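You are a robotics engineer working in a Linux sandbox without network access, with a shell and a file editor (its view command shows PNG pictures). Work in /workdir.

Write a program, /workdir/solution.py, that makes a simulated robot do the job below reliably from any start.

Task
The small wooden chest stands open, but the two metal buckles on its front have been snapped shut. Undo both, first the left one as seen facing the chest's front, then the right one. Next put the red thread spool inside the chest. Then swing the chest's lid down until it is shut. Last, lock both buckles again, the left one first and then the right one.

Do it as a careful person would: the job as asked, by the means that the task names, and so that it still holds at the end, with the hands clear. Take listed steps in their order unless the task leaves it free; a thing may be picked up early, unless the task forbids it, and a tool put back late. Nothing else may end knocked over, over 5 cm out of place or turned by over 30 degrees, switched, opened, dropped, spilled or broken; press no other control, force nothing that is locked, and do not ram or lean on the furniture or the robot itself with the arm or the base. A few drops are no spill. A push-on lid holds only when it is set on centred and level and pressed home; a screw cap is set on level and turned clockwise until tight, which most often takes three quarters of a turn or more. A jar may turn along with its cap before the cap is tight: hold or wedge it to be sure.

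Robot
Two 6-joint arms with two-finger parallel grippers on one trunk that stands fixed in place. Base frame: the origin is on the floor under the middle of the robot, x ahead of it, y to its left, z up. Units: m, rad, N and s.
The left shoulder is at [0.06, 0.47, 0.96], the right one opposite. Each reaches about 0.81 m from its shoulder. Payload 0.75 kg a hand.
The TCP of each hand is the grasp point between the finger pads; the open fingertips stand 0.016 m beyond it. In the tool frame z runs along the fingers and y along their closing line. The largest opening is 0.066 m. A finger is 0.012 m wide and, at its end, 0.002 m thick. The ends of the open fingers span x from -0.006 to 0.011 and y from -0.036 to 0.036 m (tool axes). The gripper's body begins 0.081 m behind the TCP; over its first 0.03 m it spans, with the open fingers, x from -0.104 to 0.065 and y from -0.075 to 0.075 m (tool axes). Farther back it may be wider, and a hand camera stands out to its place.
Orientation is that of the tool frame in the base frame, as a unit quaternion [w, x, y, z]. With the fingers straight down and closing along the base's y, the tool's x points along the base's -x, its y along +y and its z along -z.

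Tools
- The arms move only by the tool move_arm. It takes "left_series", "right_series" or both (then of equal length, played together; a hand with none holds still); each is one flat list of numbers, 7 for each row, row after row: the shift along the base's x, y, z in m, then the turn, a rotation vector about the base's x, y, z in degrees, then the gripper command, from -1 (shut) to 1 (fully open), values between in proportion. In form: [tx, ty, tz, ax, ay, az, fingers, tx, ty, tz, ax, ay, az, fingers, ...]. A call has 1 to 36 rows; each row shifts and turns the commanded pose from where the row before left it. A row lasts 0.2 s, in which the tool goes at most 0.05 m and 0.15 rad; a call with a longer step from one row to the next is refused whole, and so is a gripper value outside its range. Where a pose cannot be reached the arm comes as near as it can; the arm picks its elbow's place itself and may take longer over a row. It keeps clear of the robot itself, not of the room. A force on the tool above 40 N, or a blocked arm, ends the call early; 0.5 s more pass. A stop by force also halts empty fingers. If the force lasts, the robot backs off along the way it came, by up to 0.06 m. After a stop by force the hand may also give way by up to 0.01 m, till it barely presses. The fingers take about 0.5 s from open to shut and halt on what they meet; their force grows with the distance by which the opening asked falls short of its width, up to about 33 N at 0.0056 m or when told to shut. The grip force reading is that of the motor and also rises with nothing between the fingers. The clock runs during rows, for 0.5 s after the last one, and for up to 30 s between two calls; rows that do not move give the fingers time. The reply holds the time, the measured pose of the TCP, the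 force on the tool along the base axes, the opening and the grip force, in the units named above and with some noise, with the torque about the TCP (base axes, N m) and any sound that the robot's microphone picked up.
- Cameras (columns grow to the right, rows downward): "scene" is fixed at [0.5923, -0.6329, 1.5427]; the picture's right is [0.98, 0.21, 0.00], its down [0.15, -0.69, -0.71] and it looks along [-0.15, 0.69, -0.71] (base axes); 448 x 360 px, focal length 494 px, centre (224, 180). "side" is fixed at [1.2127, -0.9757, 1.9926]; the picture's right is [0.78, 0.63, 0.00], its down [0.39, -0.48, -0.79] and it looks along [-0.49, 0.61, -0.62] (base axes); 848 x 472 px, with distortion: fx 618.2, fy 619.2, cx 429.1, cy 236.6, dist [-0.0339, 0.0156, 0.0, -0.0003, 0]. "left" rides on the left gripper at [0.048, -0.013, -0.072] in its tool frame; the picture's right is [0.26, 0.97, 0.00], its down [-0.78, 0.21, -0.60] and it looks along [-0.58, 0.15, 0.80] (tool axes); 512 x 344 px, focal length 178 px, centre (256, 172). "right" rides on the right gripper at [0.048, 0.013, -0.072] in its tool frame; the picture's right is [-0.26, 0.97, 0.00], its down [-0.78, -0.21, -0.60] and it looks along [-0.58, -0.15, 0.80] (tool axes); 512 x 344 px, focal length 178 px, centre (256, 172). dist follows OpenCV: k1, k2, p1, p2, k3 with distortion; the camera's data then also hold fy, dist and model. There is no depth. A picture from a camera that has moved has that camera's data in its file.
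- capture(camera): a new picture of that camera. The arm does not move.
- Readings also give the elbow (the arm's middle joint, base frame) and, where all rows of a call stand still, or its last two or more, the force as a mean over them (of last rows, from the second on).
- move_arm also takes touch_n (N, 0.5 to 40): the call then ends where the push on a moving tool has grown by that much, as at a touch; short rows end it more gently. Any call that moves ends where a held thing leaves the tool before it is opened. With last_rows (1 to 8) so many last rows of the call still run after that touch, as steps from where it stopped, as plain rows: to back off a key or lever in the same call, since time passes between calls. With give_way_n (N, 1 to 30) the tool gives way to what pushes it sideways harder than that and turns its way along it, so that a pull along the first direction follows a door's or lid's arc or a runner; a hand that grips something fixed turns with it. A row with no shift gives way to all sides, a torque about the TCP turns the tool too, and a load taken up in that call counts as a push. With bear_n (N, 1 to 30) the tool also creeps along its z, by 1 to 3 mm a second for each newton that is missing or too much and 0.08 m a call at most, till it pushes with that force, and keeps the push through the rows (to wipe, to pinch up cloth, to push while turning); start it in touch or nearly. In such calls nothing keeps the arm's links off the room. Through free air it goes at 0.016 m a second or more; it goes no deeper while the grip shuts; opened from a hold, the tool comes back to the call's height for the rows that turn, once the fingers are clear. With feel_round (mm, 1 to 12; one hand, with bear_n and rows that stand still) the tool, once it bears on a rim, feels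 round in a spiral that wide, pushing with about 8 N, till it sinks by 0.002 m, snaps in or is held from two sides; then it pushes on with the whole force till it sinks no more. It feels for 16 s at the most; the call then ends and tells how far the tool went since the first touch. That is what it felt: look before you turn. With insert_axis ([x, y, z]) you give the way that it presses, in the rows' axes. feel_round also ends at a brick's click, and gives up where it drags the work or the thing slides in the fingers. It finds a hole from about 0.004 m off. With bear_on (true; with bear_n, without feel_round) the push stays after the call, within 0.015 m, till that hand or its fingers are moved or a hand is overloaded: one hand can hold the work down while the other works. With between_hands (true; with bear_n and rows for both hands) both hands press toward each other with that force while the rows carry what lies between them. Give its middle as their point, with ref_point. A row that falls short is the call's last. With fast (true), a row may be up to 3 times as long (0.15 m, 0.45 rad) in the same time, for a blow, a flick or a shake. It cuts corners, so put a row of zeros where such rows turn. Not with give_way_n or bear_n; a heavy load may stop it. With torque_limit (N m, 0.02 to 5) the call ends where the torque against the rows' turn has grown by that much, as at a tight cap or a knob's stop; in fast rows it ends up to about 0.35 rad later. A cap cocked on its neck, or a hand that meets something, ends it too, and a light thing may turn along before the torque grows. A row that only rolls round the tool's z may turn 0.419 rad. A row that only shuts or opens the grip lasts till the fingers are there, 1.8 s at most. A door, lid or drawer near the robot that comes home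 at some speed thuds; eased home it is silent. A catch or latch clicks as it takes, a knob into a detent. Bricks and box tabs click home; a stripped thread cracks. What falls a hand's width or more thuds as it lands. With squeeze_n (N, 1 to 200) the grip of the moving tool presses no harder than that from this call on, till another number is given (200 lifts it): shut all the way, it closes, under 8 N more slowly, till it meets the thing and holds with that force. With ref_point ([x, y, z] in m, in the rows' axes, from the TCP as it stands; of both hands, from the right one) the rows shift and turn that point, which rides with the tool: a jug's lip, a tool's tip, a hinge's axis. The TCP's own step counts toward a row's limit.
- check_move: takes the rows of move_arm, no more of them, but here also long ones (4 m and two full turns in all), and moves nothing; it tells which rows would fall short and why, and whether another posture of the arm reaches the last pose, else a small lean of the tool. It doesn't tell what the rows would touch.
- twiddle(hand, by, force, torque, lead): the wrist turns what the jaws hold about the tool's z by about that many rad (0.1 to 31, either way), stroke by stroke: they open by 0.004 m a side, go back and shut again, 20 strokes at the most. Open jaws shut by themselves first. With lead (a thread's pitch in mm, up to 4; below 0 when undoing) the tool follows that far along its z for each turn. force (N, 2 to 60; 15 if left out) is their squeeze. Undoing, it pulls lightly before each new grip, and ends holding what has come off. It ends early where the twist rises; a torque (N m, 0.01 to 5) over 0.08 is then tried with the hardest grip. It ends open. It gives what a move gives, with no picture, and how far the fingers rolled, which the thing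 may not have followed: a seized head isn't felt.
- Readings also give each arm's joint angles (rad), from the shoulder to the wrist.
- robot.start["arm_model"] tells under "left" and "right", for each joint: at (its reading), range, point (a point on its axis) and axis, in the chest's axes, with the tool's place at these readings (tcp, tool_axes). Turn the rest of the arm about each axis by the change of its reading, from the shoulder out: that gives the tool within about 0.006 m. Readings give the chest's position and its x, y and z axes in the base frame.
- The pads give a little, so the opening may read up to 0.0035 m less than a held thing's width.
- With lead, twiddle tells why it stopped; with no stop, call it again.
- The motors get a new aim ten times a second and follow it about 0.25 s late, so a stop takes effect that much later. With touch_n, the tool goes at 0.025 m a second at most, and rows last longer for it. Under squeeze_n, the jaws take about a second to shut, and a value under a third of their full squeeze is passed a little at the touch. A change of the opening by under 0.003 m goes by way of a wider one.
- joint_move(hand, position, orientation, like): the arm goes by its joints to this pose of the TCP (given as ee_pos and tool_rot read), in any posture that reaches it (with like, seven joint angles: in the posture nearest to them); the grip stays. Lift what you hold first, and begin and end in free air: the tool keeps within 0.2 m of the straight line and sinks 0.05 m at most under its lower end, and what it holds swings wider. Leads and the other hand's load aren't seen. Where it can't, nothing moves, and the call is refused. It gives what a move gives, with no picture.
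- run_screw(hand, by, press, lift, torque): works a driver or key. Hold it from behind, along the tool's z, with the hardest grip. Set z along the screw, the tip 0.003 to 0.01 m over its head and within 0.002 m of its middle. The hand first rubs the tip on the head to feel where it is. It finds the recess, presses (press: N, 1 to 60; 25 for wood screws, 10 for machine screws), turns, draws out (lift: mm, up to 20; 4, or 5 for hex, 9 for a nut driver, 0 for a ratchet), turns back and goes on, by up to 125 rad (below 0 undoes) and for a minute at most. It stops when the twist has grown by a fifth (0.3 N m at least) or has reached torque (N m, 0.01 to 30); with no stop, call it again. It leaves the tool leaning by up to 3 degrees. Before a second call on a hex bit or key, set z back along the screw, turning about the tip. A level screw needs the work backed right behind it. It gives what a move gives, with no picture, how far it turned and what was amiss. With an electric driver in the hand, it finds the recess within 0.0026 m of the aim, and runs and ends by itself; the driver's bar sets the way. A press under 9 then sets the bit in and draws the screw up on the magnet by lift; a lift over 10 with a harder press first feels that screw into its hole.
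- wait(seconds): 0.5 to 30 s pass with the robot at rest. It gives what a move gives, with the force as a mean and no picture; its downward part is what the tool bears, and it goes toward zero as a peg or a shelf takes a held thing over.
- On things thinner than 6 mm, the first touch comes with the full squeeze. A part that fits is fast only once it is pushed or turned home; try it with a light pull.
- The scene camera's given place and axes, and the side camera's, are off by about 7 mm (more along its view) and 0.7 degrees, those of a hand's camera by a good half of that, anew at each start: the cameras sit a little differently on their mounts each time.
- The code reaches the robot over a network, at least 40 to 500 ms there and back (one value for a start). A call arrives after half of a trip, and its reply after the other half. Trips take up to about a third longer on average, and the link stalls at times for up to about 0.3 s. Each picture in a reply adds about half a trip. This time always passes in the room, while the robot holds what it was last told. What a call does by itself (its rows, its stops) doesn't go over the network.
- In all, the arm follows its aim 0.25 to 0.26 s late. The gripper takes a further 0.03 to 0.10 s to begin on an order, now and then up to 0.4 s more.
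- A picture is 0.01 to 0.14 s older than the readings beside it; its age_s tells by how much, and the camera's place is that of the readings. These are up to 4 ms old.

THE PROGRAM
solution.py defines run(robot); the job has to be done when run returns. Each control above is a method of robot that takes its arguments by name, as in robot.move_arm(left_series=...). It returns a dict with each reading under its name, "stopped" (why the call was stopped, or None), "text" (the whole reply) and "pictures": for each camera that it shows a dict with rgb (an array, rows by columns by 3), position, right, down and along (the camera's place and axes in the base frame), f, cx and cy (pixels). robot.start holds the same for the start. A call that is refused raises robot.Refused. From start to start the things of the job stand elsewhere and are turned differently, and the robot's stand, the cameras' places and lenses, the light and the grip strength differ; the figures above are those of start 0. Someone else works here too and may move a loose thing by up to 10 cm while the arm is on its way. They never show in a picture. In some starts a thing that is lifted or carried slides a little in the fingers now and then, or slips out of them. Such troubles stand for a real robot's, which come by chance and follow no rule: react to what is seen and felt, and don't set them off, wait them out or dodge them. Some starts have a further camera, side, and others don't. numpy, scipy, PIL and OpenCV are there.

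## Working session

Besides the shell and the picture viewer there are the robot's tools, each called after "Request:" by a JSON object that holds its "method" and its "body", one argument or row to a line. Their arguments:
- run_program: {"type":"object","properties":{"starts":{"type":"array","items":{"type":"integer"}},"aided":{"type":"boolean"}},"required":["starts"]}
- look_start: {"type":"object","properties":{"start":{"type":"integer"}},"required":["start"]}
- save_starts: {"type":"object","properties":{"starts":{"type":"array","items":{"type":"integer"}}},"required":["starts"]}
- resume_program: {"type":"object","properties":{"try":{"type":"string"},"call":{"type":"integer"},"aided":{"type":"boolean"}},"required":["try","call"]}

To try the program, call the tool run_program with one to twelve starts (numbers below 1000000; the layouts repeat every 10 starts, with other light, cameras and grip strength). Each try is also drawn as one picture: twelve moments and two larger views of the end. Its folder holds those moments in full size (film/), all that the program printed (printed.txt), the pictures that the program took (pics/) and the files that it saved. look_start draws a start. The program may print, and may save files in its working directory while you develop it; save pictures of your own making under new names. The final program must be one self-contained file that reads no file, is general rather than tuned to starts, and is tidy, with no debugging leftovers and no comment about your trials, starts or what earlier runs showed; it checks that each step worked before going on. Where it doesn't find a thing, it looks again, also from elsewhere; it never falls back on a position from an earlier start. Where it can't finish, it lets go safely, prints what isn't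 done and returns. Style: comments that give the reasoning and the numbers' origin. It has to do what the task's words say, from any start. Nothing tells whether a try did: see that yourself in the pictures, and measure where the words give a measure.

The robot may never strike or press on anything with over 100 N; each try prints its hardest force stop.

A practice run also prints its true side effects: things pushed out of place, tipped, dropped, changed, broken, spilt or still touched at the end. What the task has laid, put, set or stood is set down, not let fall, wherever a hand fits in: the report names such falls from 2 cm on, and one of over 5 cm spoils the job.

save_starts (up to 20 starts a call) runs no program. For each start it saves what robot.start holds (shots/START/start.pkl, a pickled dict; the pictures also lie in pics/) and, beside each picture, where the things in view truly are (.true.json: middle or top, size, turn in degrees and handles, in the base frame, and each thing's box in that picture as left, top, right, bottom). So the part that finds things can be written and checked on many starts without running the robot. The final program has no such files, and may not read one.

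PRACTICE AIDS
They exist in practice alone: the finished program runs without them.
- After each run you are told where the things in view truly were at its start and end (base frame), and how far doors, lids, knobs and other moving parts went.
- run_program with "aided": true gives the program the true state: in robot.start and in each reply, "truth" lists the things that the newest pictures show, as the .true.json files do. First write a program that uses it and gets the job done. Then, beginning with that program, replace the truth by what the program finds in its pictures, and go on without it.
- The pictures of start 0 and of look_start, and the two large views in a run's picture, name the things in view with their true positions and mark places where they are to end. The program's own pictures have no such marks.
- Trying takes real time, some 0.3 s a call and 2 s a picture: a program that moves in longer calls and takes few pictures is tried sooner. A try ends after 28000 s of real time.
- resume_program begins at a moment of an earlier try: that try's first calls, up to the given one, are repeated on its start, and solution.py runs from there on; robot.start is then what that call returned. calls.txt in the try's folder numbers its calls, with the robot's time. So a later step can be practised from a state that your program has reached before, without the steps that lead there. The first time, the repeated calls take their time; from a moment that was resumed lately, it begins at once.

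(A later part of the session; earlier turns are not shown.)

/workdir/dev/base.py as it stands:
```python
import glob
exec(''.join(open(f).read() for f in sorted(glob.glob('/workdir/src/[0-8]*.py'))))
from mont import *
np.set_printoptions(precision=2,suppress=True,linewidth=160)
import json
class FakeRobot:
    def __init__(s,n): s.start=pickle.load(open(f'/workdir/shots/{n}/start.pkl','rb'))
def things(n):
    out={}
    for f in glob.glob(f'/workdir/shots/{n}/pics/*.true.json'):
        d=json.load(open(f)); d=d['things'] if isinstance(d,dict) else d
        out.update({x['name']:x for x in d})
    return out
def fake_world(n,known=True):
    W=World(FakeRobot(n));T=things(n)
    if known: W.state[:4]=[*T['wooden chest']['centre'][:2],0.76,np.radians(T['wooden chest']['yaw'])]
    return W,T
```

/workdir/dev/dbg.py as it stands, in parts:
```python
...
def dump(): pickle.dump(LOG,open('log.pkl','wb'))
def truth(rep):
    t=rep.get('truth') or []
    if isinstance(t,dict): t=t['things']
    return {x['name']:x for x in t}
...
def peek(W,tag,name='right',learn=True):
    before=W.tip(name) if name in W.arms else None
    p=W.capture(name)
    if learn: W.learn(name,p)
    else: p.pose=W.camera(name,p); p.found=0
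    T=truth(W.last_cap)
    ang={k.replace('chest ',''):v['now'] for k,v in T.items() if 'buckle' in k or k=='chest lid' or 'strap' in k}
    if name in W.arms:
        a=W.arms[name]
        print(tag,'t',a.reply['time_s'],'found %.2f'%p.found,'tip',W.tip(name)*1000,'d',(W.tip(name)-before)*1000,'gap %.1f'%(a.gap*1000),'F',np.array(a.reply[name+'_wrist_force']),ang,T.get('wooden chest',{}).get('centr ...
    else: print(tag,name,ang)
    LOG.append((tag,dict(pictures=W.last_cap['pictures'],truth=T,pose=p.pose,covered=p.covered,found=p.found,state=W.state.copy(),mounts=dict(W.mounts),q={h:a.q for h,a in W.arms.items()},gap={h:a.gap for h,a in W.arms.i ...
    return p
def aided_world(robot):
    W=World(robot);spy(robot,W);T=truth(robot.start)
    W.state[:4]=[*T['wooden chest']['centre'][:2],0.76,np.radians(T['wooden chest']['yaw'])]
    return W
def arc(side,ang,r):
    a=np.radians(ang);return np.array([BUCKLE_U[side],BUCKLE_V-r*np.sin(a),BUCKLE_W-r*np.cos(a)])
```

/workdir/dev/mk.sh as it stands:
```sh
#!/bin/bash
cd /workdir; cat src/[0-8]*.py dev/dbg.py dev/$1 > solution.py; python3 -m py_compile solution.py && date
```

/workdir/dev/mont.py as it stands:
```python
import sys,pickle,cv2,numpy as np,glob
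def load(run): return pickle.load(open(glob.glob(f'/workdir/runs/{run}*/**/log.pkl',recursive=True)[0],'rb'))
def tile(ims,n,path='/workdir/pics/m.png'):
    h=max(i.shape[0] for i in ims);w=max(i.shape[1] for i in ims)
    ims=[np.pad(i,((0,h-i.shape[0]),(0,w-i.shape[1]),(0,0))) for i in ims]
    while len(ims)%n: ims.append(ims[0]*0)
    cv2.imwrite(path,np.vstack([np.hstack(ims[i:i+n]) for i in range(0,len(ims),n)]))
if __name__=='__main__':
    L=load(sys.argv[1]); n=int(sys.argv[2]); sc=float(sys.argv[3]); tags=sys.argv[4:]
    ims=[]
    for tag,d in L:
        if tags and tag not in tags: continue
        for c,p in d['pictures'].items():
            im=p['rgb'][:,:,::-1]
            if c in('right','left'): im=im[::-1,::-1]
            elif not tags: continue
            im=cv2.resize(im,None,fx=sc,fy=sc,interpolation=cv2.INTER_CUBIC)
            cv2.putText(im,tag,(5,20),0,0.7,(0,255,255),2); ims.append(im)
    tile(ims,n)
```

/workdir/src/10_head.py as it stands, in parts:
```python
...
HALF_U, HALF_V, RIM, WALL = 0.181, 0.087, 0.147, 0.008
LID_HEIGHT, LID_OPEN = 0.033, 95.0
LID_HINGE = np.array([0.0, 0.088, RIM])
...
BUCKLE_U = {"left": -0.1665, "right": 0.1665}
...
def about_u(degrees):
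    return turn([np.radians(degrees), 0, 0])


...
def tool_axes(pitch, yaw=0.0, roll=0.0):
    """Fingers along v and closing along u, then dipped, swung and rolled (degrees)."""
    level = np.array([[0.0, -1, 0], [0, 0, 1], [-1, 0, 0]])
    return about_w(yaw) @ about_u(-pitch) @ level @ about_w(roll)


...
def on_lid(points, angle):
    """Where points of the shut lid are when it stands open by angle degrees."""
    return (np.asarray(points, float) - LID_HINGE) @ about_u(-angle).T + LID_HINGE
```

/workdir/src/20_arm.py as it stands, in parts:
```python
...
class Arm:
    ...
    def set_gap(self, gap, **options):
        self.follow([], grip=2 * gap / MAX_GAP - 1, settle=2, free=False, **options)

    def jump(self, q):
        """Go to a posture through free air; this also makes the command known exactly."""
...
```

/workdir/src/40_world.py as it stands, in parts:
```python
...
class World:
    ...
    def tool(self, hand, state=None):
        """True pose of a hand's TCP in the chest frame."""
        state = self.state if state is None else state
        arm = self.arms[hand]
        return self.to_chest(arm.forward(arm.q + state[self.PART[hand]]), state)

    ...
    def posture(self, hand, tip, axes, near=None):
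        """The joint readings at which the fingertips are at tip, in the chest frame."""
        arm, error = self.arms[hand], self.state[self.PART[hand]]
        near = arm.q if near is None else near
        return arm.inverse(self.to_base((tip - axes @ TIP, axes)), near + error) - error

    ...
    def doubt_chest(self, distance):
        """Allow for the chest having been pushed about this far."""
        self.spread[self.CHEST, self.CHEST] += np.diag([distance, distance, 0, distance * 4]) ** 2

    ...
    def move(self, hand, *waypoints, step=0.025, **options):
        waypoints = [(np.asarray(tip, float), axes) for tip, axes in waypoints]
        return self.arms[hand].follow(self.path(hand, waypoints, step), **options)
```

View /workdir/pics/m.png

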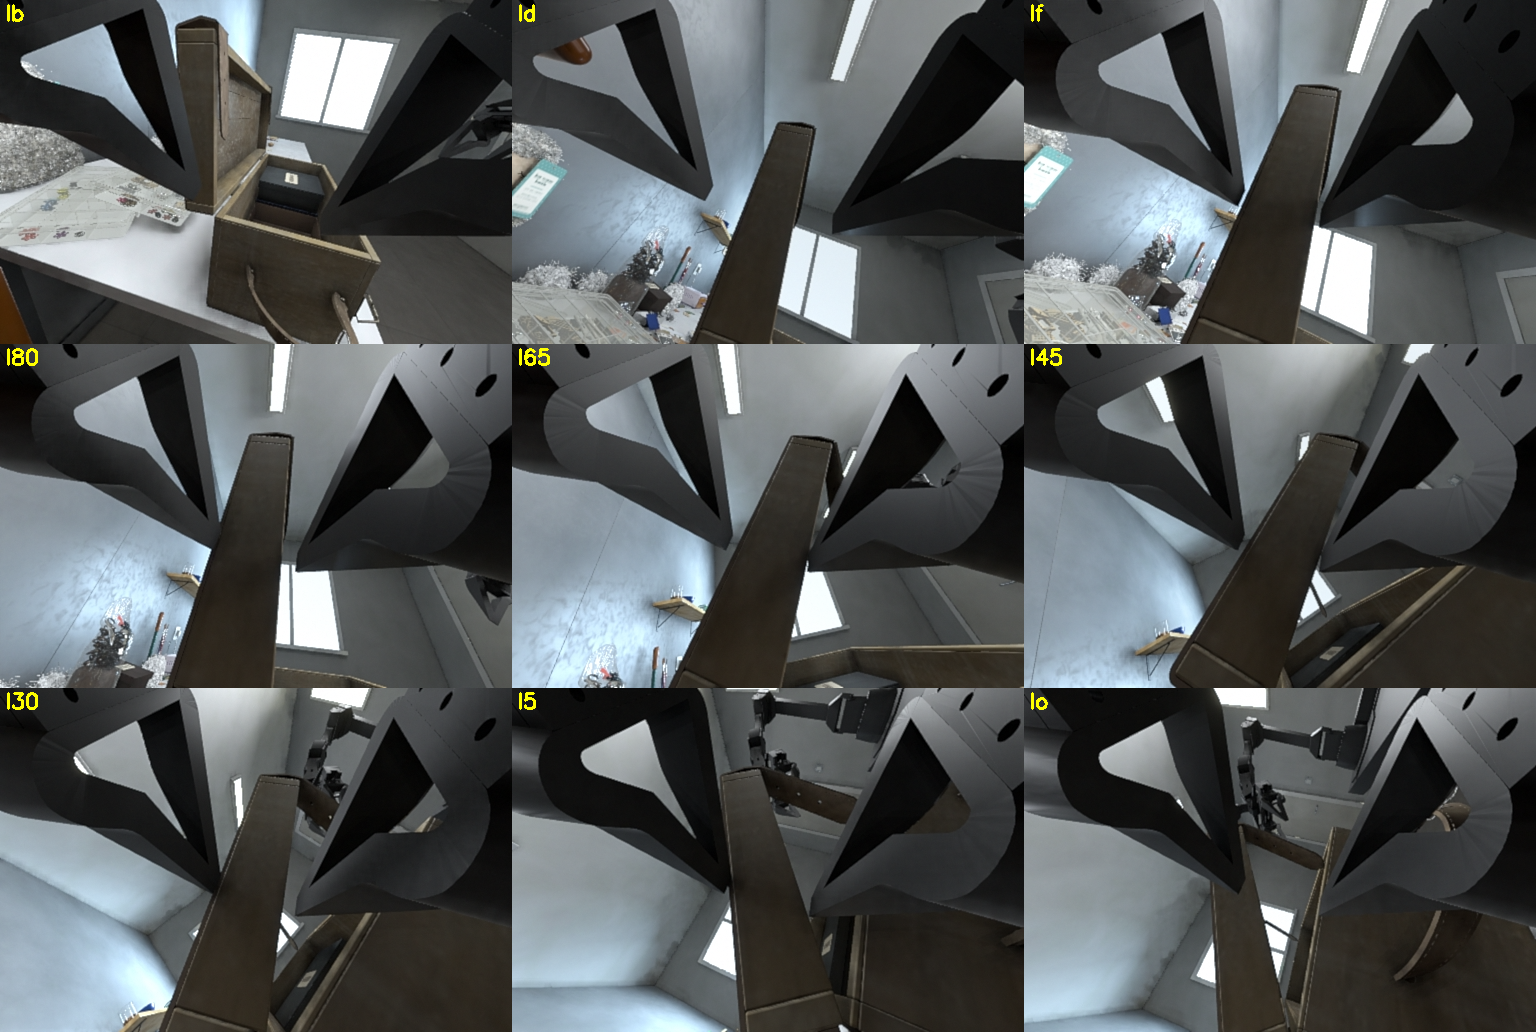

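View /workdir/runs/008_start0/film.png

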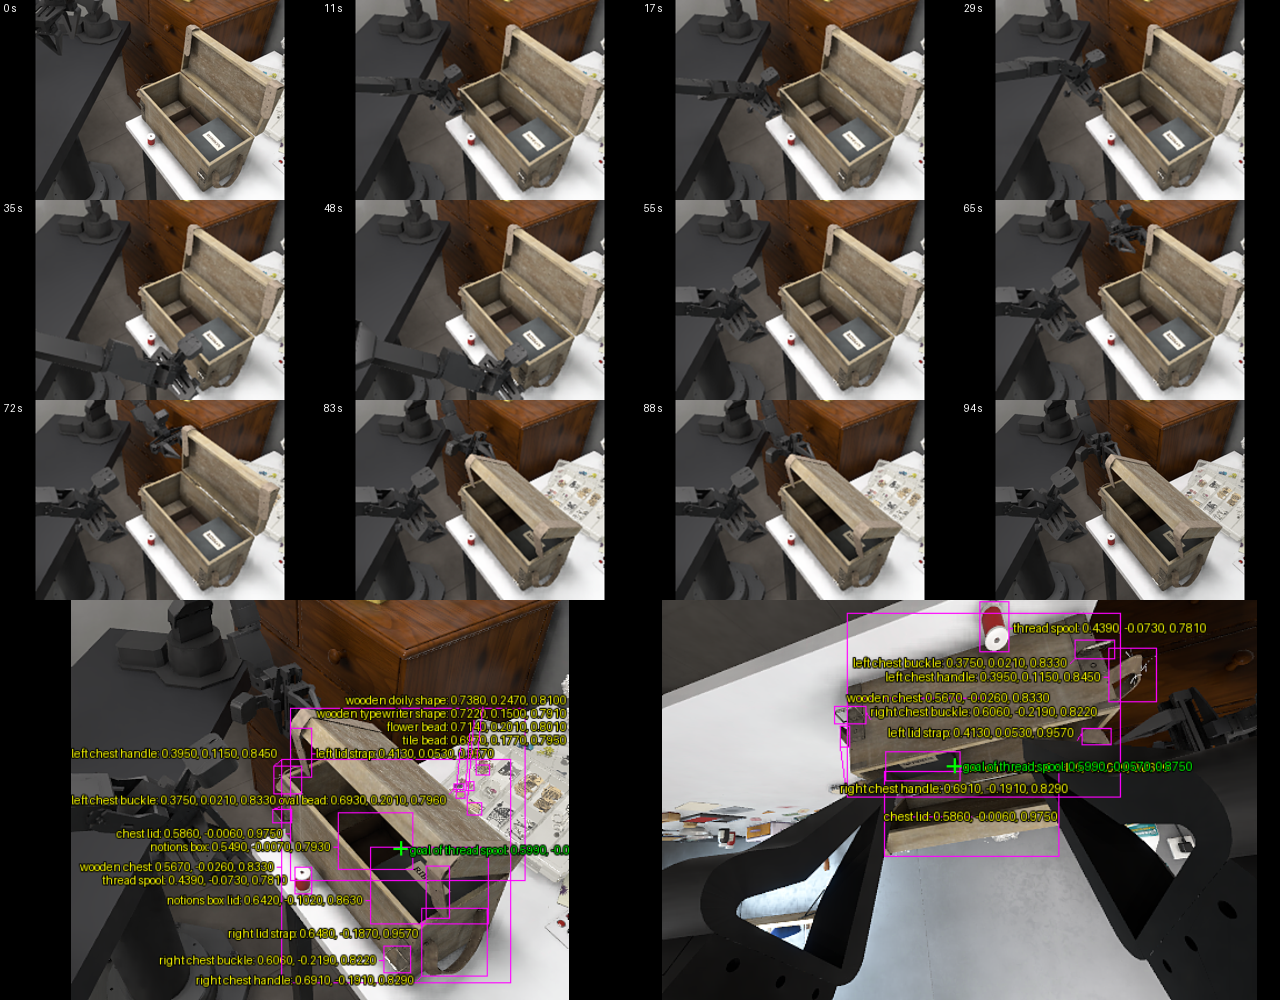

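```bash
cd /workdir; cat >> dev/dbg.py <<'E'
PINCH=np.array([-0.0015,0,-0.003])
def now(W,name): return truth(W.last_cap)[name]['now']
def swing(W,side,a1,pitch,tag,sq,r=0.016,a0=None):
    h='right';a=W.arms[h];R=tool_axes(pitch);s=np.sign(BUCKLE_U[side])
    a0=now(W,side+' chest buckle')
    tip=lambda g: arc(side,g,r)-R@PINCH
    W.move(h,(tip(a0)+[0,-0.012,0.006],R),grip=0.6);peek(W,tag+'d')
    W.move(h,(tip(a0),R),step=0.004);peek(W,tag+'e');print('   want',tip(a0)*1000)
    a.set_gap(0,squeeze_n=sq)
    W.move(h,*[(tip(g),R) for g in np.linspace(a0,a1,int(abs(a1-a0)/12)+2)[1:]],free=False);W.doubt_chest(0.001);peek(W,tag+f'g');print('   want',tip(a1)*1000)
    a.set_gap(0.055)
    W.move(h,(W.tip(h)+[0,-0.02,0.01],R),((BUCKLE_U[side]-s*0.02,-0.13,0.12),tool_axes(55)),grip=1);peek(W,tag+'j')
E
sed -i "s/ang={k.replace('chest ','')/ang={''.join(w[0] for w in k.replace('chest ','').split()).upper()/" dev/dbg.py
cat > dev/e7.py <<'E'
def run(robot):
  try:
    W=aided_world(robot);a=W.arms['right'];h='right'
    a.jump(W.posture(h,np.array([-0.05,-0.18,0.27]),tool_axes(65)));peek(W,'a')
    W.move(h,((-0.166,-0.15,0.15),tool_axes(55)));peek(W,'b')
    swing(W,'left',0,48,'L1',12)
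    swing(W,'left',172,48,'L2',12)
    swing(W,'left',0,48,'L3',30)
    swing(W,'left',172,48,'L4',30)
    W.move(h,((0.166,-0.15,0.15),tool_axes(55)));peek(W,'b2')
    swing(W,'right',0,48,'R1',20,r=0.014)
    swing(W,'right',172,48,'R2',20,r=0.014)
    swing(W,'right',0,48,'R3',20,r=0.018)
    swing(W,'right',172,48,'R4',20,r=0.018)
  finally: dump()
E
dev/mk.sh e7.py
```

```text
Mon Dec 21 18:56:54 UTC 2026
```

Request:
{"method": "run_program", "body": {
  "starts": [0],
  "aided": true
}}

```text
start 0: the program ran to its end; ended at 126 s after 86 calls; force stops 0; side effects: none; picture: runs/009_start0/film.png
truly, at the start (base frame, m): left chest buckle middle [0.382, 0.023, 0.842], turned to 170.0 degrees (shut 170.0, open 0.0); right chest buckle middle [0.617, -0.212, 0.842], turned to 170.0 degrees (shut 170.0, open 0.0); thread spool middle [0.439, -0.073, 0.781], turned -19.0 degrees; wooden chest middle [0.565, -0.029, 0.833], turned -45.0 degrees; chest lid middle [0.65, 0.056, 0.992], turned to 95.0 degrees (shut 0.0, open 95.0); sponge middle [0.46, 0.544, 1.029]; water jug middle [0.346, 0.714, 1.085], turned 155.0 degrees; top right pine drawer middle [0.525, 0.592, 0.872], slid to 0.0 (shut 0.0, open 0.3); left lid strap middle [0.52, 0.154, 1.039], turned to 88.0 degrees (shut 0.0, open -100.0); kettle switch middle [0.227, 0.881, 1.051], turned to 0.0 degrees (shut 0.0, open 14.0); left chest handle middle [0.391, 0.109, 0.845], turned to -0.2 degrees (shut -50.0, open 78.0); spray bottle trigger middle [0.582, 0.8, 1.238], turned to -0.0 degrees (shut 0.0, open 20.0)
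truly, at the end (base frame, m): left chest buckle middle [0.384, 0.029, 0.821], turned to 71.9 degrees (shut 170.0, open 0.0); right chest buckle middle [0.622, -0.204, 0.84], turned to 152.5 degrees (shut 170.0, open 0.0); thread spool middle [0.439, -0.073, 0.781], turned -19.0 degrees; wooden chest middle [0.576, -0.017, 0.833], turned -46.0 degrees; chest lid middle [0.662, 0.067, 0.992], turned to 95.0 degrees (shut 0.0, open 95.0); right chest handle middle [0.701, -0.182, 0.829], turned to -50.0 degrees (shut -50.0, open 78.0); notions box lid middle [0.651, -0.094, 0.863], turned -46.0 degrees; notions box lid middle [0.652, -0.093, 0.811], turned -46.0 degrees; sponge middle [0.46, 0.544, 1.029]; notions box middle [0.559, 0.002, 0.793], turned -46.0 degrees; water jug middle [0.346, 0.714, 1.085], turned 155.0 degrees; right lid strap middle [0.772, -0.071, 1.04], turned to 94.2 degrees (shut 0.0, open -100.0); charm organiser right clip middle [0.823, 0.033, 0.788], turned to -0.0 degrees (shut 0.0, open 100.0); top right pine drawer middle [0.525, 0.592, 0.872], slid to 0.0 (shut 0.0, open 0.3); left chest handle middle [0.404, 0.124, 0.844], turned to -2.3 degrees (shut -50.0, open 78.0); left lid strap middle [0.537, 0.17, 1.039], turned to 94.3 degrees (shut 0.0, open -100.0)
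truly, parts that move: left chest buckle turns from 170 (shut) to 0 (open) degrees: 170 at the start, 32.4 to 170 on the way, 71.9 at the end; right chest buckle turns from 170 (shut) to 0 (open) degrees: 170 at the start, 18.9 to 170 on the way, 152.5 at the end; chest lid turns from 0 (shut) to 95 (open) degrees: 95 at the start, 95 to 95 on the way, 95 at the end; top right pine drawer slides from 0 (shut) to 300 (open) mm: 0 at the start, 0 to 0 on the way, 0 at the end; left lid strap turns from 0 (shut) to -100 (open) degrees: 88 at the start, 88 to 94.3 on the way, 94.3 at the end; kettle switch turns from 0 (shut) to 14 (open) degrees: 0 at the start, 0 to 0 on the way, 0 at the end; left chest handle turns from -50 (shut) to 78 (open) degrees: -0.2 at the start, -2.3 to -0.2 on the way, -2.3 at the end; spray bottle trigger turns from 0 (shut) to 20 (open) degrees: -0 at the start, -0 to -0 on the way, -0 at the end
 [0.573, -0.019, 0.833]  
   want [166.5 -92.1  48.8]
R1j t 83.6 found 0.82 tip [ 145.  -129.9  124.6] d [-1.1 -1.   2.8] gap 66.2 F [-3.4 -1.8 -9. ] {'LB': 72.2, 'RB': 170.0, 'L': 95.0, 'RLS': 94.0, 'LLS': 94.2} [0.573, -0.019, 0.833]  
R2d t 86.2 found 0.85 tip [ 168.1 -106.1   82. ] d [-0.  -0.6 -1. ] gap 53.1 F [-16.3  -5.7   3.4] {'LB': 72.2, 'RB': 170.0, 'L': 95.0, 'RLS': 94.0} [0.573, -0.019, 0.833]  
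R2e t 88.4 found 0.84 tip [166.  -95.6  74.9] d [-0.3 -0.1 -0.2] gap 53.1 F [-18.4  -6.7   2.1] {'LB': 72.2, 'RB': 170.0, 'L': 95.0, 'RLS': 94.0} [0.573, -0.019, 0.833]  
   want [166.5 -94.5  76.6]
R2g t 92.0 found 0.82 tip [166.5 -94.5  75.5] d [ 0.  -0.3  0. ] gap 37.0 F [ 3.3 -1.1  6.7] {'LB': 72.1, 'RB': 170.0, 'L': 95.0, 'RLS': 94.1} [0.573, -0.018, 0.833]  
   want [166.5 -94.1  76.6]
R2j t 96.6 found 0.84 tip [ 147.2 -130.1  122.3] d [0.1 0.1 0.8] gap 65.8 F [-3.7 -1.3 -8.3] {'LB': 72.1, 'RB': 170.0, 'L': 95.0, 'RLS': 94.0, 'LLS': 94.1} [0.573, -0.018, 0.833]  
R3d t 98.4 found 0.83 tip [ 167.4 -107.1   87.2] d [ 0.4  0.6 -0.6] gap 54.2 F [-16.2  -4.6   2.8] {'LB': 72.1, 'RB': 170.0, 'L': 95.0, 'RLS': 94.0} [0.573, -0.018, 0.833]  
R3e t 100.6 found 0.83 tip [166.  -96.4  78.7] d [-0.4 -0.5 -0.3] gap 52.2 F [-18.8  -6.5   2.2] {'LB': 72.1, 'RB': 170.0, 'L': 95.0, 'RLS': 94.0} [0.573, -0.018, 0.833]  
   want [166.5 -95.2  80.5]
R3g t 106.8 found 0.84 tip [166.5 -96.9  39.3] d [-0.3 -1.7 -0.5] gap 37.0 F [-20.4  -8.1   2.5] {'LB': 72.0, 'RB': 19.4, 'L': 95.0, 'RLS': 94.1} [0.574, -0.018, 0.833]  
   want [166.5 -92.1  44.8]
R3j t 111.5 found 0.83 tip [ 146.5 -129.5  122. ] d [-0.1  0.1  1.6] gap 65.6 F [-3. -1. -9.] {'LB': 72.0, 'RB': 18.9, 'L': 95.0, 'RLS': 94.1, 'LLS': 94.2} [0.574, -0.018, 0.833]  
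R4d t 114.3 found 0.85 tip [ 167.2 -111.1   51.2] d [-0.2 -1.5 -0.4] gap 53.1 F [-14.7  -4.1   5.2] {'LB': 72.0, 'RB': 18.9, 'L': 95.0, 'RLS': 94.1} [0.574, -0.018, 0.833]  
R4e t 116.5 found 0.87 tip [165.2 -98.9  44.6] d [-0.3 -0.3 -0.3] gap 53.1 F [-18.1  -5.6   3.7] {'LB': 72.0, 'RB': 18.9, 'L': 95.0, 'RLS': 94.1} [0.574, -0.018, 0.833]  
   want [166.5 -97.9  45.7]
R4g t 122.3 found 0.79 tip [166.9 -98.6  79.2] d [-1.8 -2.4 -1.3] gap 37.1 F [-21.2  -7.9   3.2] {'LB': 72.0, 'RB': 151.4, 'L': 95.0, 'RLS': 94.2} [0.576, -0.017, 0.833]  
   want [166.5 -94.6  80.6]
R4j t 125.9 found 0.83 tip [ 147.4 -130.6  120.8] d [-0.2 -0.9  1.7] gap 65.8 F [-3.4 -1.1 -8.8] {'LB': 71.9, 'RB': 152.5, 'L': 95.0, 'RLS': 94.2, 'LLS': 94.3} [0.576, -0.017, 0.833]
```

```bash
cd /workdir; cat runs/009*/printed.txt | cut -c1-230
```

```text
a t 2.1 found 0.85 tip [ -54.6 -180.1  259.5] d [-3.2 -1.7  6.7] gap 65.9 F [12.7 13.9  4.4] {'LB': 170.0, 'RB': 170.0, 'L': 95.0, 'LLS': 88.0, 'RLS': 88.0} [0.565, -0.029, 0.833]  
b t 5.2 found 0.74 tip [-169.  -151.8  146.6] d [-3.3 -1.  -2.4] gap 65.9 F [1.2 1.2 6.5] {'LB': 170.0, 'RB': 170.0, 'L': 95.0, 'LLS': 88.0} [0.565, -0.029, 0.833]  
L1d t 7.6 found 0.88 tip [-167.5 -104.5   85.8] d [-0.8  1.1  0.2] gap 53.1 F [ -5.8 -11.    5.2] {'LB': 170.0, 'RB': 170.0, 'L': 95.0, 'LLS': 88.0} [0.565, -0.029, 0.833]  
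L1e t 9.8 found 0.84 tip [-165.6  -94.7   78.1] d [0.2 0.  0. ] gap 53.1 F [ -8.4 -15.2   2.3] {'LB': 170.0, 'RB': 170.0, 'L': 95.0, 'LLS': 88.0} [0.565, -0.029, 0.833]  
   want [-166.5  -94.9   78.5]
L1g t 17.1 found 0.83 tip [-166.8  -95.9   40.3] d [ 1.  -2.1 -1. ] gap 34.5 F [ -7.9 -12.2   3.3] {'LB': 41.6, 'RB': 170.0, 'L': 95.0, 'LLS': 88.7} [0.566, -0.028, 0.833]  
   want [-166.5  -92.1   46.8]
L1j t 21.5 found 0.80 tip [-146.7 -128.7  125. ] d [ 0.8 -0.4  1.7] gap 65.6 F [-1.7 -2.7 -8.7] {'LB': 41.5, 'RB': 170.0, 'L': 95.0, 'LLS': 88.7, 'RLS': 88.6} [0.566, -0.028, 0.833]  
L2d t 24.2 found 0.84 tip [-169.4 -117.2   53. ] d [-1.4 -1.6 -1.6] gap 54.8 F [-0.9  1.8  3.9] {'LB': 41.5, 'RB': 170.0, 'L': 95.0, 'LLS': 88.7} [0.566, -0.028, 0.833]  
L2e t 26.9 found 0.81 tip [-165.6 -101.6   50.8] d [ 0.3  0.2 -0. ] gap 53.9 F [ -5.5 -11.4   3.5] {'LB': 41.5, 'RB': 170.0, 'L': 95.0, 'LLS': 88.7} [0.566, -0.028, 0.833]  
   want [-166.5 -102.7   50.8]
L2g t 32.9 found 0.76 tip [-166.9  -96.6   81.3] d [ 1.5 -2.3  0.4] gap 37.0 F [-10.7 -16.3   4.8] {'LB': 142.9, 'RB': 170.0, 'L': 95.0, 'LLS': 89.2} [0.567, -0.026, 0.833]  
   want [-166.5  -94.3   78.6]
L2j t 37.3 found 0.81 tip [-146.2 -130.3  123.2] d [0.3 0.  1.1] gap 66.2 F [-1.8 -2.6 -8.4] {'LB': 143.7, 'RB': 170.0, 'L': 95.0, 'LLS': 89.2, 'RLS': 89.1} [0.567, -0.026, 0.833]  
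L3d t 39.4 found 0.86 tip [-168.2 -114.5   79.5] d [-0.8 -0.9 -1.7] gap 53.3 F [1.5 3.  4.9] {'LB': 143.7, 'RB': 170.0, 'L': 95.0, 'LLS': 89.2} [0.567, -0.026, 0.833]  
L3e t 41.6 found 0.87 tip [-166.5 -101.3   76.3] d [ 0.2 -0.1  0.5] gap 52.7 F [ -7.7 -14.5   2.7] {'LB': 143.7, 'RB': 170.0, 'L': 95.0, 'LLS': 89.2} [0.567, -0.026, 0.833]  
   want [-166.5 -101.6   75.7]
L3g t 47.1 found 0.78 tip [-166.9  -96.6   41.8] d [ 1.1 -1.4 -1.1] gap 36.5 F [-11.2 -16.9   3.9] {'LB': 33.3, 'RB': 170.0, 'L': 95.0, 'LLS': 89.9} [0.568, -0.024, 0.833]  
   want [-166.5  -92.1   46.8]
L3j t 51.6 found 0.81 tip [-144.9 -130.7  121.3] d [ 1.  -1.5  1.9] gap 65.5 F [-1.5 -2.6 -9.1] {'LB': 33.2, 'RB': 170.0, 'L': 95.0, 'LLS': 89.9, 'RLS': 89.9} [0.568, -0.024, 0.833]  
L4d t 53.7 found 0.84 tip [-167.6 -114.4   55.5] d [-0.9 -1.2 -1.4] gap 52.6 F [1.3 4.3 4.1] {'LB': 33.2, 'RB': 170.0, 'L': 95.0, 'LLS': 89.9} [0.568, -0.024, 0.833]  
L4e t 55.9 found 0.85 tip [-166.7 -102.1   48.6] d [0.4 0.2 0.2] gap 52.6 F [ -7.5 -14.9   4.9] {'LB': 33.2, 'RB': 170.0, 'L': 95.0, 'LLS': 89.9} [0.568, -0.024, 0.833]  
   want [-166.5 -100.9   49.4]
L4g t 61.2 found 0.65 tip [-167.1 -102.2   68. ] d [ 3.  -3.5 -3.4] gap 36.2 F [-13.5 -19.    1.2] {'LB': 71.6, 'RB': 170.0, 'L': 95.0, 'LLS': 91.6} [0.573, -0.018, 0.839]  
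   want [-166.5  -94.3   78.6]
L4j t 65.4 found 0.72 tip [-146.9 -131.3  124.7] d [ 0.3 -2.   4.1] gap 65.5 F [-2.5 -2.8 -8.3] {'LB': 72.2, 'RB': 169.9, 'L': 95.0, 'LLS': 93.0, 'RLS': 93.1} [0.57, -0.021, 0.833]  
b2 t 69.5 found 0.80 tip [ 170.9 -149.8  149.3] d [5.6 0.8 0.1] gap 65.5 F [-18.2  -6.1  -2.3] {'LB': 72.2, 'RB': 169.9, 'L': 95.0, 'RLS': 93.1, 'LLS': 93.0} [0.57, -0.021, 0.833]  
R1d t 71.7 found 0.85 tip [ 167.9 -108.7   82. ] d [ 0.5 -1.  -0.2] gap 52.7 F [-15.1  -5.7   3.9] {'LB': 72.2, 'RB': 169.9, 'L': 95.0, 'RLS': 93.1} [0.57, -0.021, 0.833]  
R1e t 73.8 found 0.85 tip [166.2 -96.1  76. ] d [-0.4 -0.4  0.1] gap 52.7 F [-18.8  -6.    3.2] {'LB': 72.2, 'RB': 169.9, 'L': 95.0, 'RLS': 93.1} [0.57, -0.021, 0.833]  
   want [166.5 -94.6  76.5]
R1g t 80.0 found 0.75 tip [167.2 -90.5  63.7] d [-1.1 -3.6 -3.3] gap 35.8 F [-23.9  -9.9  16.1] {'LB': 72.2, 'RB': 168.2, 'L': 95.0, 'RLS': 94.0} [0.573, -0.019, 0.833]  
   want [166.5 -92.1  48.8]
R1j t 83.6 found 0.82 tip [ 145.  -129.9  124.6] d [-1.1 -1.   2.8] gap 66.2 F [-3.4 -1.8 -9. ] {'LB': 72.2, 'RB': 170.0, 'L': 95.0, 'RLS': 94.0, 'LLS': 94.2} [0.573, -0.019, 0.833]  
R2d t 86.2 found 0.85 tip [ 168.1 -106.1   82. ] d [-0.  -0.6 -1. ] gap 53.1 F [-16.3  -5.7   3.4] {'LB': 72.2, 'RB': 170.0, 'L': 95.0, 'RLS': 94.0} [0.573, -0.019, 0.833]  
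R2e t 88.4 found 0.84 tip [166.  -95.6  74.9] d [-0.3 -0.1 -0.2] gap 53.1 F [-18.4  -6.7   2.1] {'LB': 72.2, 'RB': 170.0, 'L': 95.0, 'RLS': 94.0} [0.573, -0.019, 0.833]  
   want [166.5 -94.5  76.6]
R2g t 92.0 found 0.82 tip [166.5 -94.5  75.5] d [ 0.  -0.3  0. ] gap 37.0 F [ 3.3 -1.1  6.7] {'LB': 72.1, 'RB': 170.0, 'L': 95.0, 'RLS': 94.1} [0.573, -0.018, 0.833]  
   want [166.5 -94.1  76.6]
R2j t 96.6 found 0.84 tip [ 147.2 -130.1  122.3] d [0.1 0.1 0.8] gap 65.8 F [-3.7 -1.3 -8.3] {'LB': 72.1, 'RB': 170.0, 'L': 95.0, 'RLS': 94.0, 'LLS': 94.1} [0.573, -0.018, 0.833]  
R3d t 98.4 found 0.83 tip [ 167.4 -107.1   87.2] d [ 0.4  0.6 -0.6] gap 54.2 F [-16.2  -4.6   2.8] {'LB': 72.1, 'RB': 170.0, 'L': 95.0, 'RLS': 94.0} [0.573, -0.018, 0.833]  
R3e t 100.6 found 0.83 tip [166.  -96.4  78.7] d [-0.4 -0.5 -0.3] gap 52.2 F [-18.8  -6.5   2.2] {'LB': 72.1, 'RB': 170.0, 'L': 95.0, 'RLS': 94.0} [0.573, -0.018, 0.833]  
   want [166.5 -95.2  80.5]
R3g t 106.8 found 0.84 tip [166.5 -96.9  39.3] d [-0.3 -1.7 -0.5] gap 37.0 F [-20.4  -8.1   2.5] {'LB': 72.0, 'RB': 19.4, 'L': 95.0, 'RLS': 94.1} [0.574, -0.018, 0.833]  
   want [166.5 -92.1  44.8]
R3j t 111.5 found 0.83 tip [ 146.5 -129.5  122. ] d [-0.1  0.1  1.6] gap 65.6 F [-3. -1. -9.] {'LB': 72.0, 'RB': 18.9, 'L': 95.0, 'RLS': 94.1, 'LLS': 94.2} [0.574, -0.018, 0.833]  
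R4d t 114.3 found 0.85 tip [ 167.2 -111.1   51.2] d [-0.2 -1.5 -0.4] gap 53.1 F [-14.7  -4.1   5.2] {'LB': 72.0, 'RB': 18.9, 'L': 95.0, 'RLS': 94.1} [0.574, -0.018, 0.833]  
R4e t 116.5 found 0.87 tip [165.2 -98.9  44.6] d [-0.3 -0.3 -0.3] gap 53.1 F [-18.1  -5.6   3.7] {'LB': 72.0, 'RB': 18.9, 'L': 95.0, 'RLS': 94.1} [0.574, -0.018, 0.833]  
   want [166.5 -97.9  45.7]
R4g t 122.3 found 0.79 tip [166.9 -98.6  79.2] d [-1.8 -2.4 -1.3] gap 37.1 F [-21.2  -7.9   3.2] {'LB': 72.0, 'RB': 151.4, 'L': 95.0, 'RLS': 94.2} [0.576, -0.017, 0.833]  
   want [166.5 -94.6  80.6]
R4j t 125.9 found 0.83 tip [ 147.4 -130.6  120.8] d [-0.2 -0.9  1.7] gap 65.8 F [-3.4 -1.1 -8.8] {'LB': 71.9, 'RB': 152.5, 'L': 95.0, 'RLS': 94.2, 'LLS': 94.3} [0.576, -0.017, 0.833]  
```

```bash
cd /workdir/dev; cat > z7.py <<'E'
from base import *
def on_strap(side,lid,s,d):
    s=np.radians(s);k={'left':0.11,'right':0.19}[side]
    return on_lid([BUCKLE_U[side]+d*k*np.sin(s),-0.0908+d*np.sin(s),0.146-d*np.cos(s)],lid)
for n in (0,1,3,8):
    W,T=fake_world(n)
    for p in (10,20,30,40,45):
      for q0 in ([0.4,0.5,1.5,0.8,0.4,-0.8],[0.4,0.5,1.5,-1.2,-0.4,1.2])[:2 if p<35 else 1]:
        q=np.array(q0);s=f'{n} {p} '
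        for lid,st in ((45,53),(45,5),(22,0),(0,-18)):
            try:
                R=tool_axes(p);q=W.posture('right',on_strap('right',lid,st,0.06)+R[:,2]*0.01,R,near=q);s+=str(q[2:5])
            except Failed as e: s+=' no '
        print(s)
E
python3 z7.py
```

```text
0 10 [1.44 2.15 0.56][1.67 2.2  0.62][1.79 2.37 0.78][1.81 2.46 0.91]
0 10 [ 1.44 -0.99 -0.56][ 1.67 -0.94 -0.62][ 1.79 -0.78 -0.78][ 1.8  -0.68 -0.91]
0 20 [1.37 1.64 0.43][1.6  1.77 0.47][1.75 2.11 0.57][1.79 2.31 0.68]
0 20 [ 1.37 -1.5  -0.43][ 1.6  -1.37 -0.47][ 1.75 -1.03 -0.57][ 1.79 -0.83 -0.68]
0 30 [1.24 0.99 0.46][1.49 1.14 0.45][1.67 1.62 0.43][1.73 2.   0.47]
0 30 [ 1.24 -2.16 -0.46][ 1.49 -2.   -0.45][ 1.67 -1.52 -0.43][ 1.73 -1.14 -0.47]
0 40 [1.06 0.55 0.66][1.33 0.64 0.6 ][1.55 0.95 0.44][1.64 1.36 0.37]
0 45 [0.93 0.42 0.79][1.24 0.49 0.71][1.48 0.69 0.52][1.58 0.99 0.39]
1 10 [1.16 1.99 0.46][1.44 2.13 0.53][1.57 2.35 0.67][1.59 2.46 0.79]
1 10 [ 1.16 -1.16 -0.46][ 1.44 -1.01 -0.53][ 1.57 -0.8  -0.67][ 1.59 -0.68 -0.79]
1 20 [1.06 1.33 0.4 ][1.35 1.58 0.41][1.52 2.01 0.48][1.57 2.26 0.57]
1 20 [ 1.06 -1.81 -0.4 ][ 1.35 -1.56 -0.41][ 1.52 -1.13 -0.48][ 1.57 -0.88 -0.57]
1 30 [0.88 0.73 0.54][1.22 0.91 0.47][1.43 1.39 0.39][1.5  1.82 0.4 ]
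1 30 [ 0.89 -2.42 -0.54][ 1.22 -2.23 -0.47][ 1.43 -1.75 -0.39][ 1.5  -1.32 -0.4 ]
1 40 [0.56 0.4  0.85][1.02 0.51 0.68][1.29 0.75 0.49][1.39 1.06 0.37]
1 45  no [0.89 0.39 0.83][1.2  0.54 0.59][1.32 0.74 0.44]
3 10 [1.33 2.39 0.39][1.58 2.5  0.46][1.72 2.67 0.65][1.73 2.75 0.8 ]
3 10 [ 1.33 -0.75 -0.39][ 1.58 -0.64 -0.46][ 1.72 -0.47 -0.65][ 1.73 -0.39 -0.8 ]
3 20 [1.24 1.57 0.24][1.5  1.91 0.27][1.66 2.43 0.41][1.71 2.63 0.55]
3 20 [ 1.24 -1.57 -0.24][ 1.5  -1.23 -0.27][ 1.66 -0.71 -0.4 ][ 1.71 -0.51 -0.55]
3 30 [1.09 0.63 0.37][1.37 0.83 0.3 ][1.57 1.66 0.23][1.64 2.28 0.31]
3 30 [ 1.09 -2.51 -0.37][ 1.37 -2.31 -0.3 ][ 1.57 -1.48 -0.23][ 1.64 -0.86 -0.31]
3 40 [0.86 0.3  0.66][1.2  0.37 0.55][1.44 0.63 0.34][1.53 1.15 0.21]
3 45 [0.68 0.22 0.84][1.09 0.27 0.69][1.36 0.41 0.46][1.47 0.65 0.29]
8 10 [1.63 2.56 0.5 ][1.85 2.6  0.56][1.97 2.72 0.77][1.98 2.78 0.94]
8 10 [ 1.63 -0.58 -0.5 ][ 1.85 -0.54 -0.56][ 1.97 -0.43 -0.77][ 1.98 -0.36 -0.94]
8 20 [1.56 2.08 0.29][1.77 2.22 0.33][1.92 2.56 0.51][1.96 2.7  0.68]
8 20 [ 1.56 -1.06 -0.29][ 1.77 -0.93 -0.33][ 1.92 -0.59 -0.51][ 1.96 -0.44 -0.68]
8 30 [1.44 0.98 0.27][1.66 1.18 0.25][1.84 2.08 0.28][1.9  2.51 0.41]
8 30 [ 1.44 -2.16 -0.27][ 1.66 -1.96 -0.25][ 1.84 -1.06 -0.28][ 1.9  -0.63 -0.41]
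8 40 [1.28 0.41 0.49][1.52 0.48 0.43][1.72 0.92 0.25][1.81 1.79 0.2 ]
8 45 [1.18 0.29 0.63][1.43 0.33 0.56][1.65 0.55 0.35][1.75 1.06 0.21]
```

```bash
cd /workdir; cat >> dev/dbg.py <<'E'
def on_strap(side,lid,s,d):
    s=np.radians(s);k={'left':0.11,'right':0.19}[side]
    return on_lid([BUCKLE_U[side]+d*k*np.sin(s),-0.0908+d*np.sin(s),0.146-d*np.cos(s)],lid)
def lidpose(ang,a=0,r=0.065,out=0):
    a=np.radians(a);z=np.array([np.cos(a),np.sin(a),0]);y=np.array([0,0,1]);x=np.cross(y,z)
    return on_lid([-HALF_U+0.008-out,LID_HINGE[1]-r,RIM+LID_HEIGHT/2],ang),about_u(-ang)@np.c_[x,y,z]
def stroke(W,side,a1,pitch,tag,sq=4,r=0.016,lead=0.004):
    h='right';a=W.arms[h];R=tool_axes(pitch)
    a0=now(W,side+' chest buckle')
    t0=arc(side,a0,r)-R@PINCH
    tip=lambda g: t0+arc(side,g,r+lead)-arc(side,a0,r+lead)
    W.move(h,(t0+[0,-0.012,0.006],R),grip=0.5);peek(W,tag+'d')
    W.move(h,(t0,R),step=0.004);peek(W,tag+'e');print('   want',t0*1000)
    a.set_gap(0,squeeze_n=sq)
    W.move(h,*[(tip(g),R) for g in np.linspace(a0,a1,int(abs(a1-a0)/12)+2)[1:]],free=False);W.doubt_chest(0.0005);peek(W,tag+f'g');print('   want',tip(a1)*1000)
    a.set_gap(0.05)
def inspect(W,side,tag):
    h='right';s=np.sign(BUCKLE_U[side])
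    W.move(h,(W.tip(h)+[0,-0.02,0.005],W.tool(h)[1]));W.move(h,((BUCKLE_U[side]-s*0.02,-0.13,0.12),tool_axes(52)),grip=1);peek(W,tag+'j')
def push(W,side,a1,pitch,tag):
    h='right';a=W.arms[h];R=tool_axes(pitch)
    a0=now(W,side+' chest buckle')
    off=np.array([0,0,-0.002]) if a1<a0 else np.array([0.0066+0.0018,0,0.0056-0.0006])
    tip=lambda g: arc(side,g,0.020)+R@off
    g0=a0+(20 if a1<a0 else -20)
    W.move(h,(tip(g0)+[0,-0.018,0.005],R),grip=-0.6);peek(W,tag+'d')
    W.move(h,(tip(g0),R),step=0.004);peek(W,tag+'e');print('   want',tip(g0)*1000)
    W.move(h,*[(tip(g),R) for g in np.linspace(g0,a1,int(abs(a1-g0)/12)+2)[1:]],free=False);W.doubt_chest(0.0005);peek(W,tag+f'g');print('   want',tip(a1)*1000)
E
cat > dev/e8.py <<'E'
def run(robot):
  try:
    W=aided_world(robot);a=W.arms['right'];h='right'
    a.jump(W.posture(h,np.array([-0.05,-0.18,0.27]),tool_axes(65)));peek(W,'a')
    for side in BUCKLE_U:
        S=side[0].upper()
        W.move(h,((BUCKLE_U[side],-0.15,0.15),tool_axes(55)));peek(W,S+'b')
        stroke(W,side,100,48,S+'1');inspect(W,side,S+'1')
        push(W,side,0,48,S+'2');inspect(W,side,S+'2')
    W.move(h,((0.10,-0.22,0.22),tool_axes(40)));peek(W,'w')
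    h='left';b=W.arms[h]
    b.jump(W.posture(h,np.array([-0.30,0.0,0.30]),tool_axes(60,-90)));peek(W,'la',h)
    b.jump(W.posture(h,np.array([-0.26,0.04,0.24]),lidpose(95)[1],near=np.array([0.4,0.3,2.2,-0.4,-1.0,0.3])))
    W.move(h,lidpose(95,out=0.035));peek(W,'ld',h)
    W.move(h,lidpose(95,out=-0.004),step=0.01);peek(W,'le',h)
    b.set_gap(0.040)
    W.move(h,*[lidpose(x,out=-0.004) for x in np.linspace(95,52,9)[1:]],free=False);W.lid=None
    peek(W,f'l52',h);print('  want',lidpose(52,out=-0.004)[0]*1000);peek(W,f'r52','right')
    th=now(W,'chest lid');W.lid=th
    h='right';R=tool_axes(30);R2=tool_axes(42);d=0.06
    Q=lambda lid,s,R,deep=0.010:(on_strap('right',lid,s,d)+R[:,2]*deep,R)
    W.move(h,Q(th,th+5,R,-0.04),grip=0.5);peek(W,'s1')
    W.move(h,Q(th,th+5,R),step=0.01);peek(W,'s2')
    a.set_gap(0,squeeze_n=10);peek(W,'s3')
    s0=th+5
    W.move(h,*[Q(th,s0+(5-s0)*t,tool_axes(30+12*t)) for t in np.linspace(0,1,6)[1:]],free=False);peek(W,'s4')
    h='left';b.set_gap(0.05);p,A=W.tip(h),W.tool(h)[1]
    W.move(h,(p-[0.035,0,0],A));peek(W,'s5')
    A=lidpose(35)[1]
    W.move(h,((-0.205,-0.005,0.195),A),grip=-1);peek(W,'t1',h)
    W.move(h,((-0.157,-0.005,0.195),A),((-0.157,-0.080,0.195),A));peek(W,'t2',h);peek(W,'t3')
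    h='right';W.lid=None
    W.move(h,*[Q(x,5,R2) for x in np.linspace(th,26,5)[1:]],free=False);peek(W,'u1');peek(W,'u2','left')
    W.move('left',((-0.24,-0.080,0.195),A));peek(W,'u3','left')
    W.move(h,*[Q(26*(1-t),5-23*t,R2) for t in np.linspace(0,1,9)[1:]],free=False);peek(W,'u4');peek(W,'u5','left');W.lid=0
    a.set_gap(0.05);peek(W,'u6');inspect(W,'right','u7')
    W.move('left',((-0.32,-0.080,0.25),A))
    W.move(h,((0,-0.2,0.18),tool_axes(48)));peek(W,'u8')
    for side in BUCKLE_U:
        S=side[0].upper()
        W.move(h,((BUCKLE_U[side],-0.15,0.13),tool_axes(48)));peek(W,S+'bb')
        stroke(W,side,55,44,S+'3');inspect(W,side,S+'3')
        stroke(W,side,115,44,S+'4');inspect(W,side,S+'4')
        push(W,side,172,44,S+'5');inspect(W,side,S+'5')
  finally: dump()
E
dev/mk.sh e8.py
```

```text
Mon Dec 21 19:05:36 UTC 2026
```

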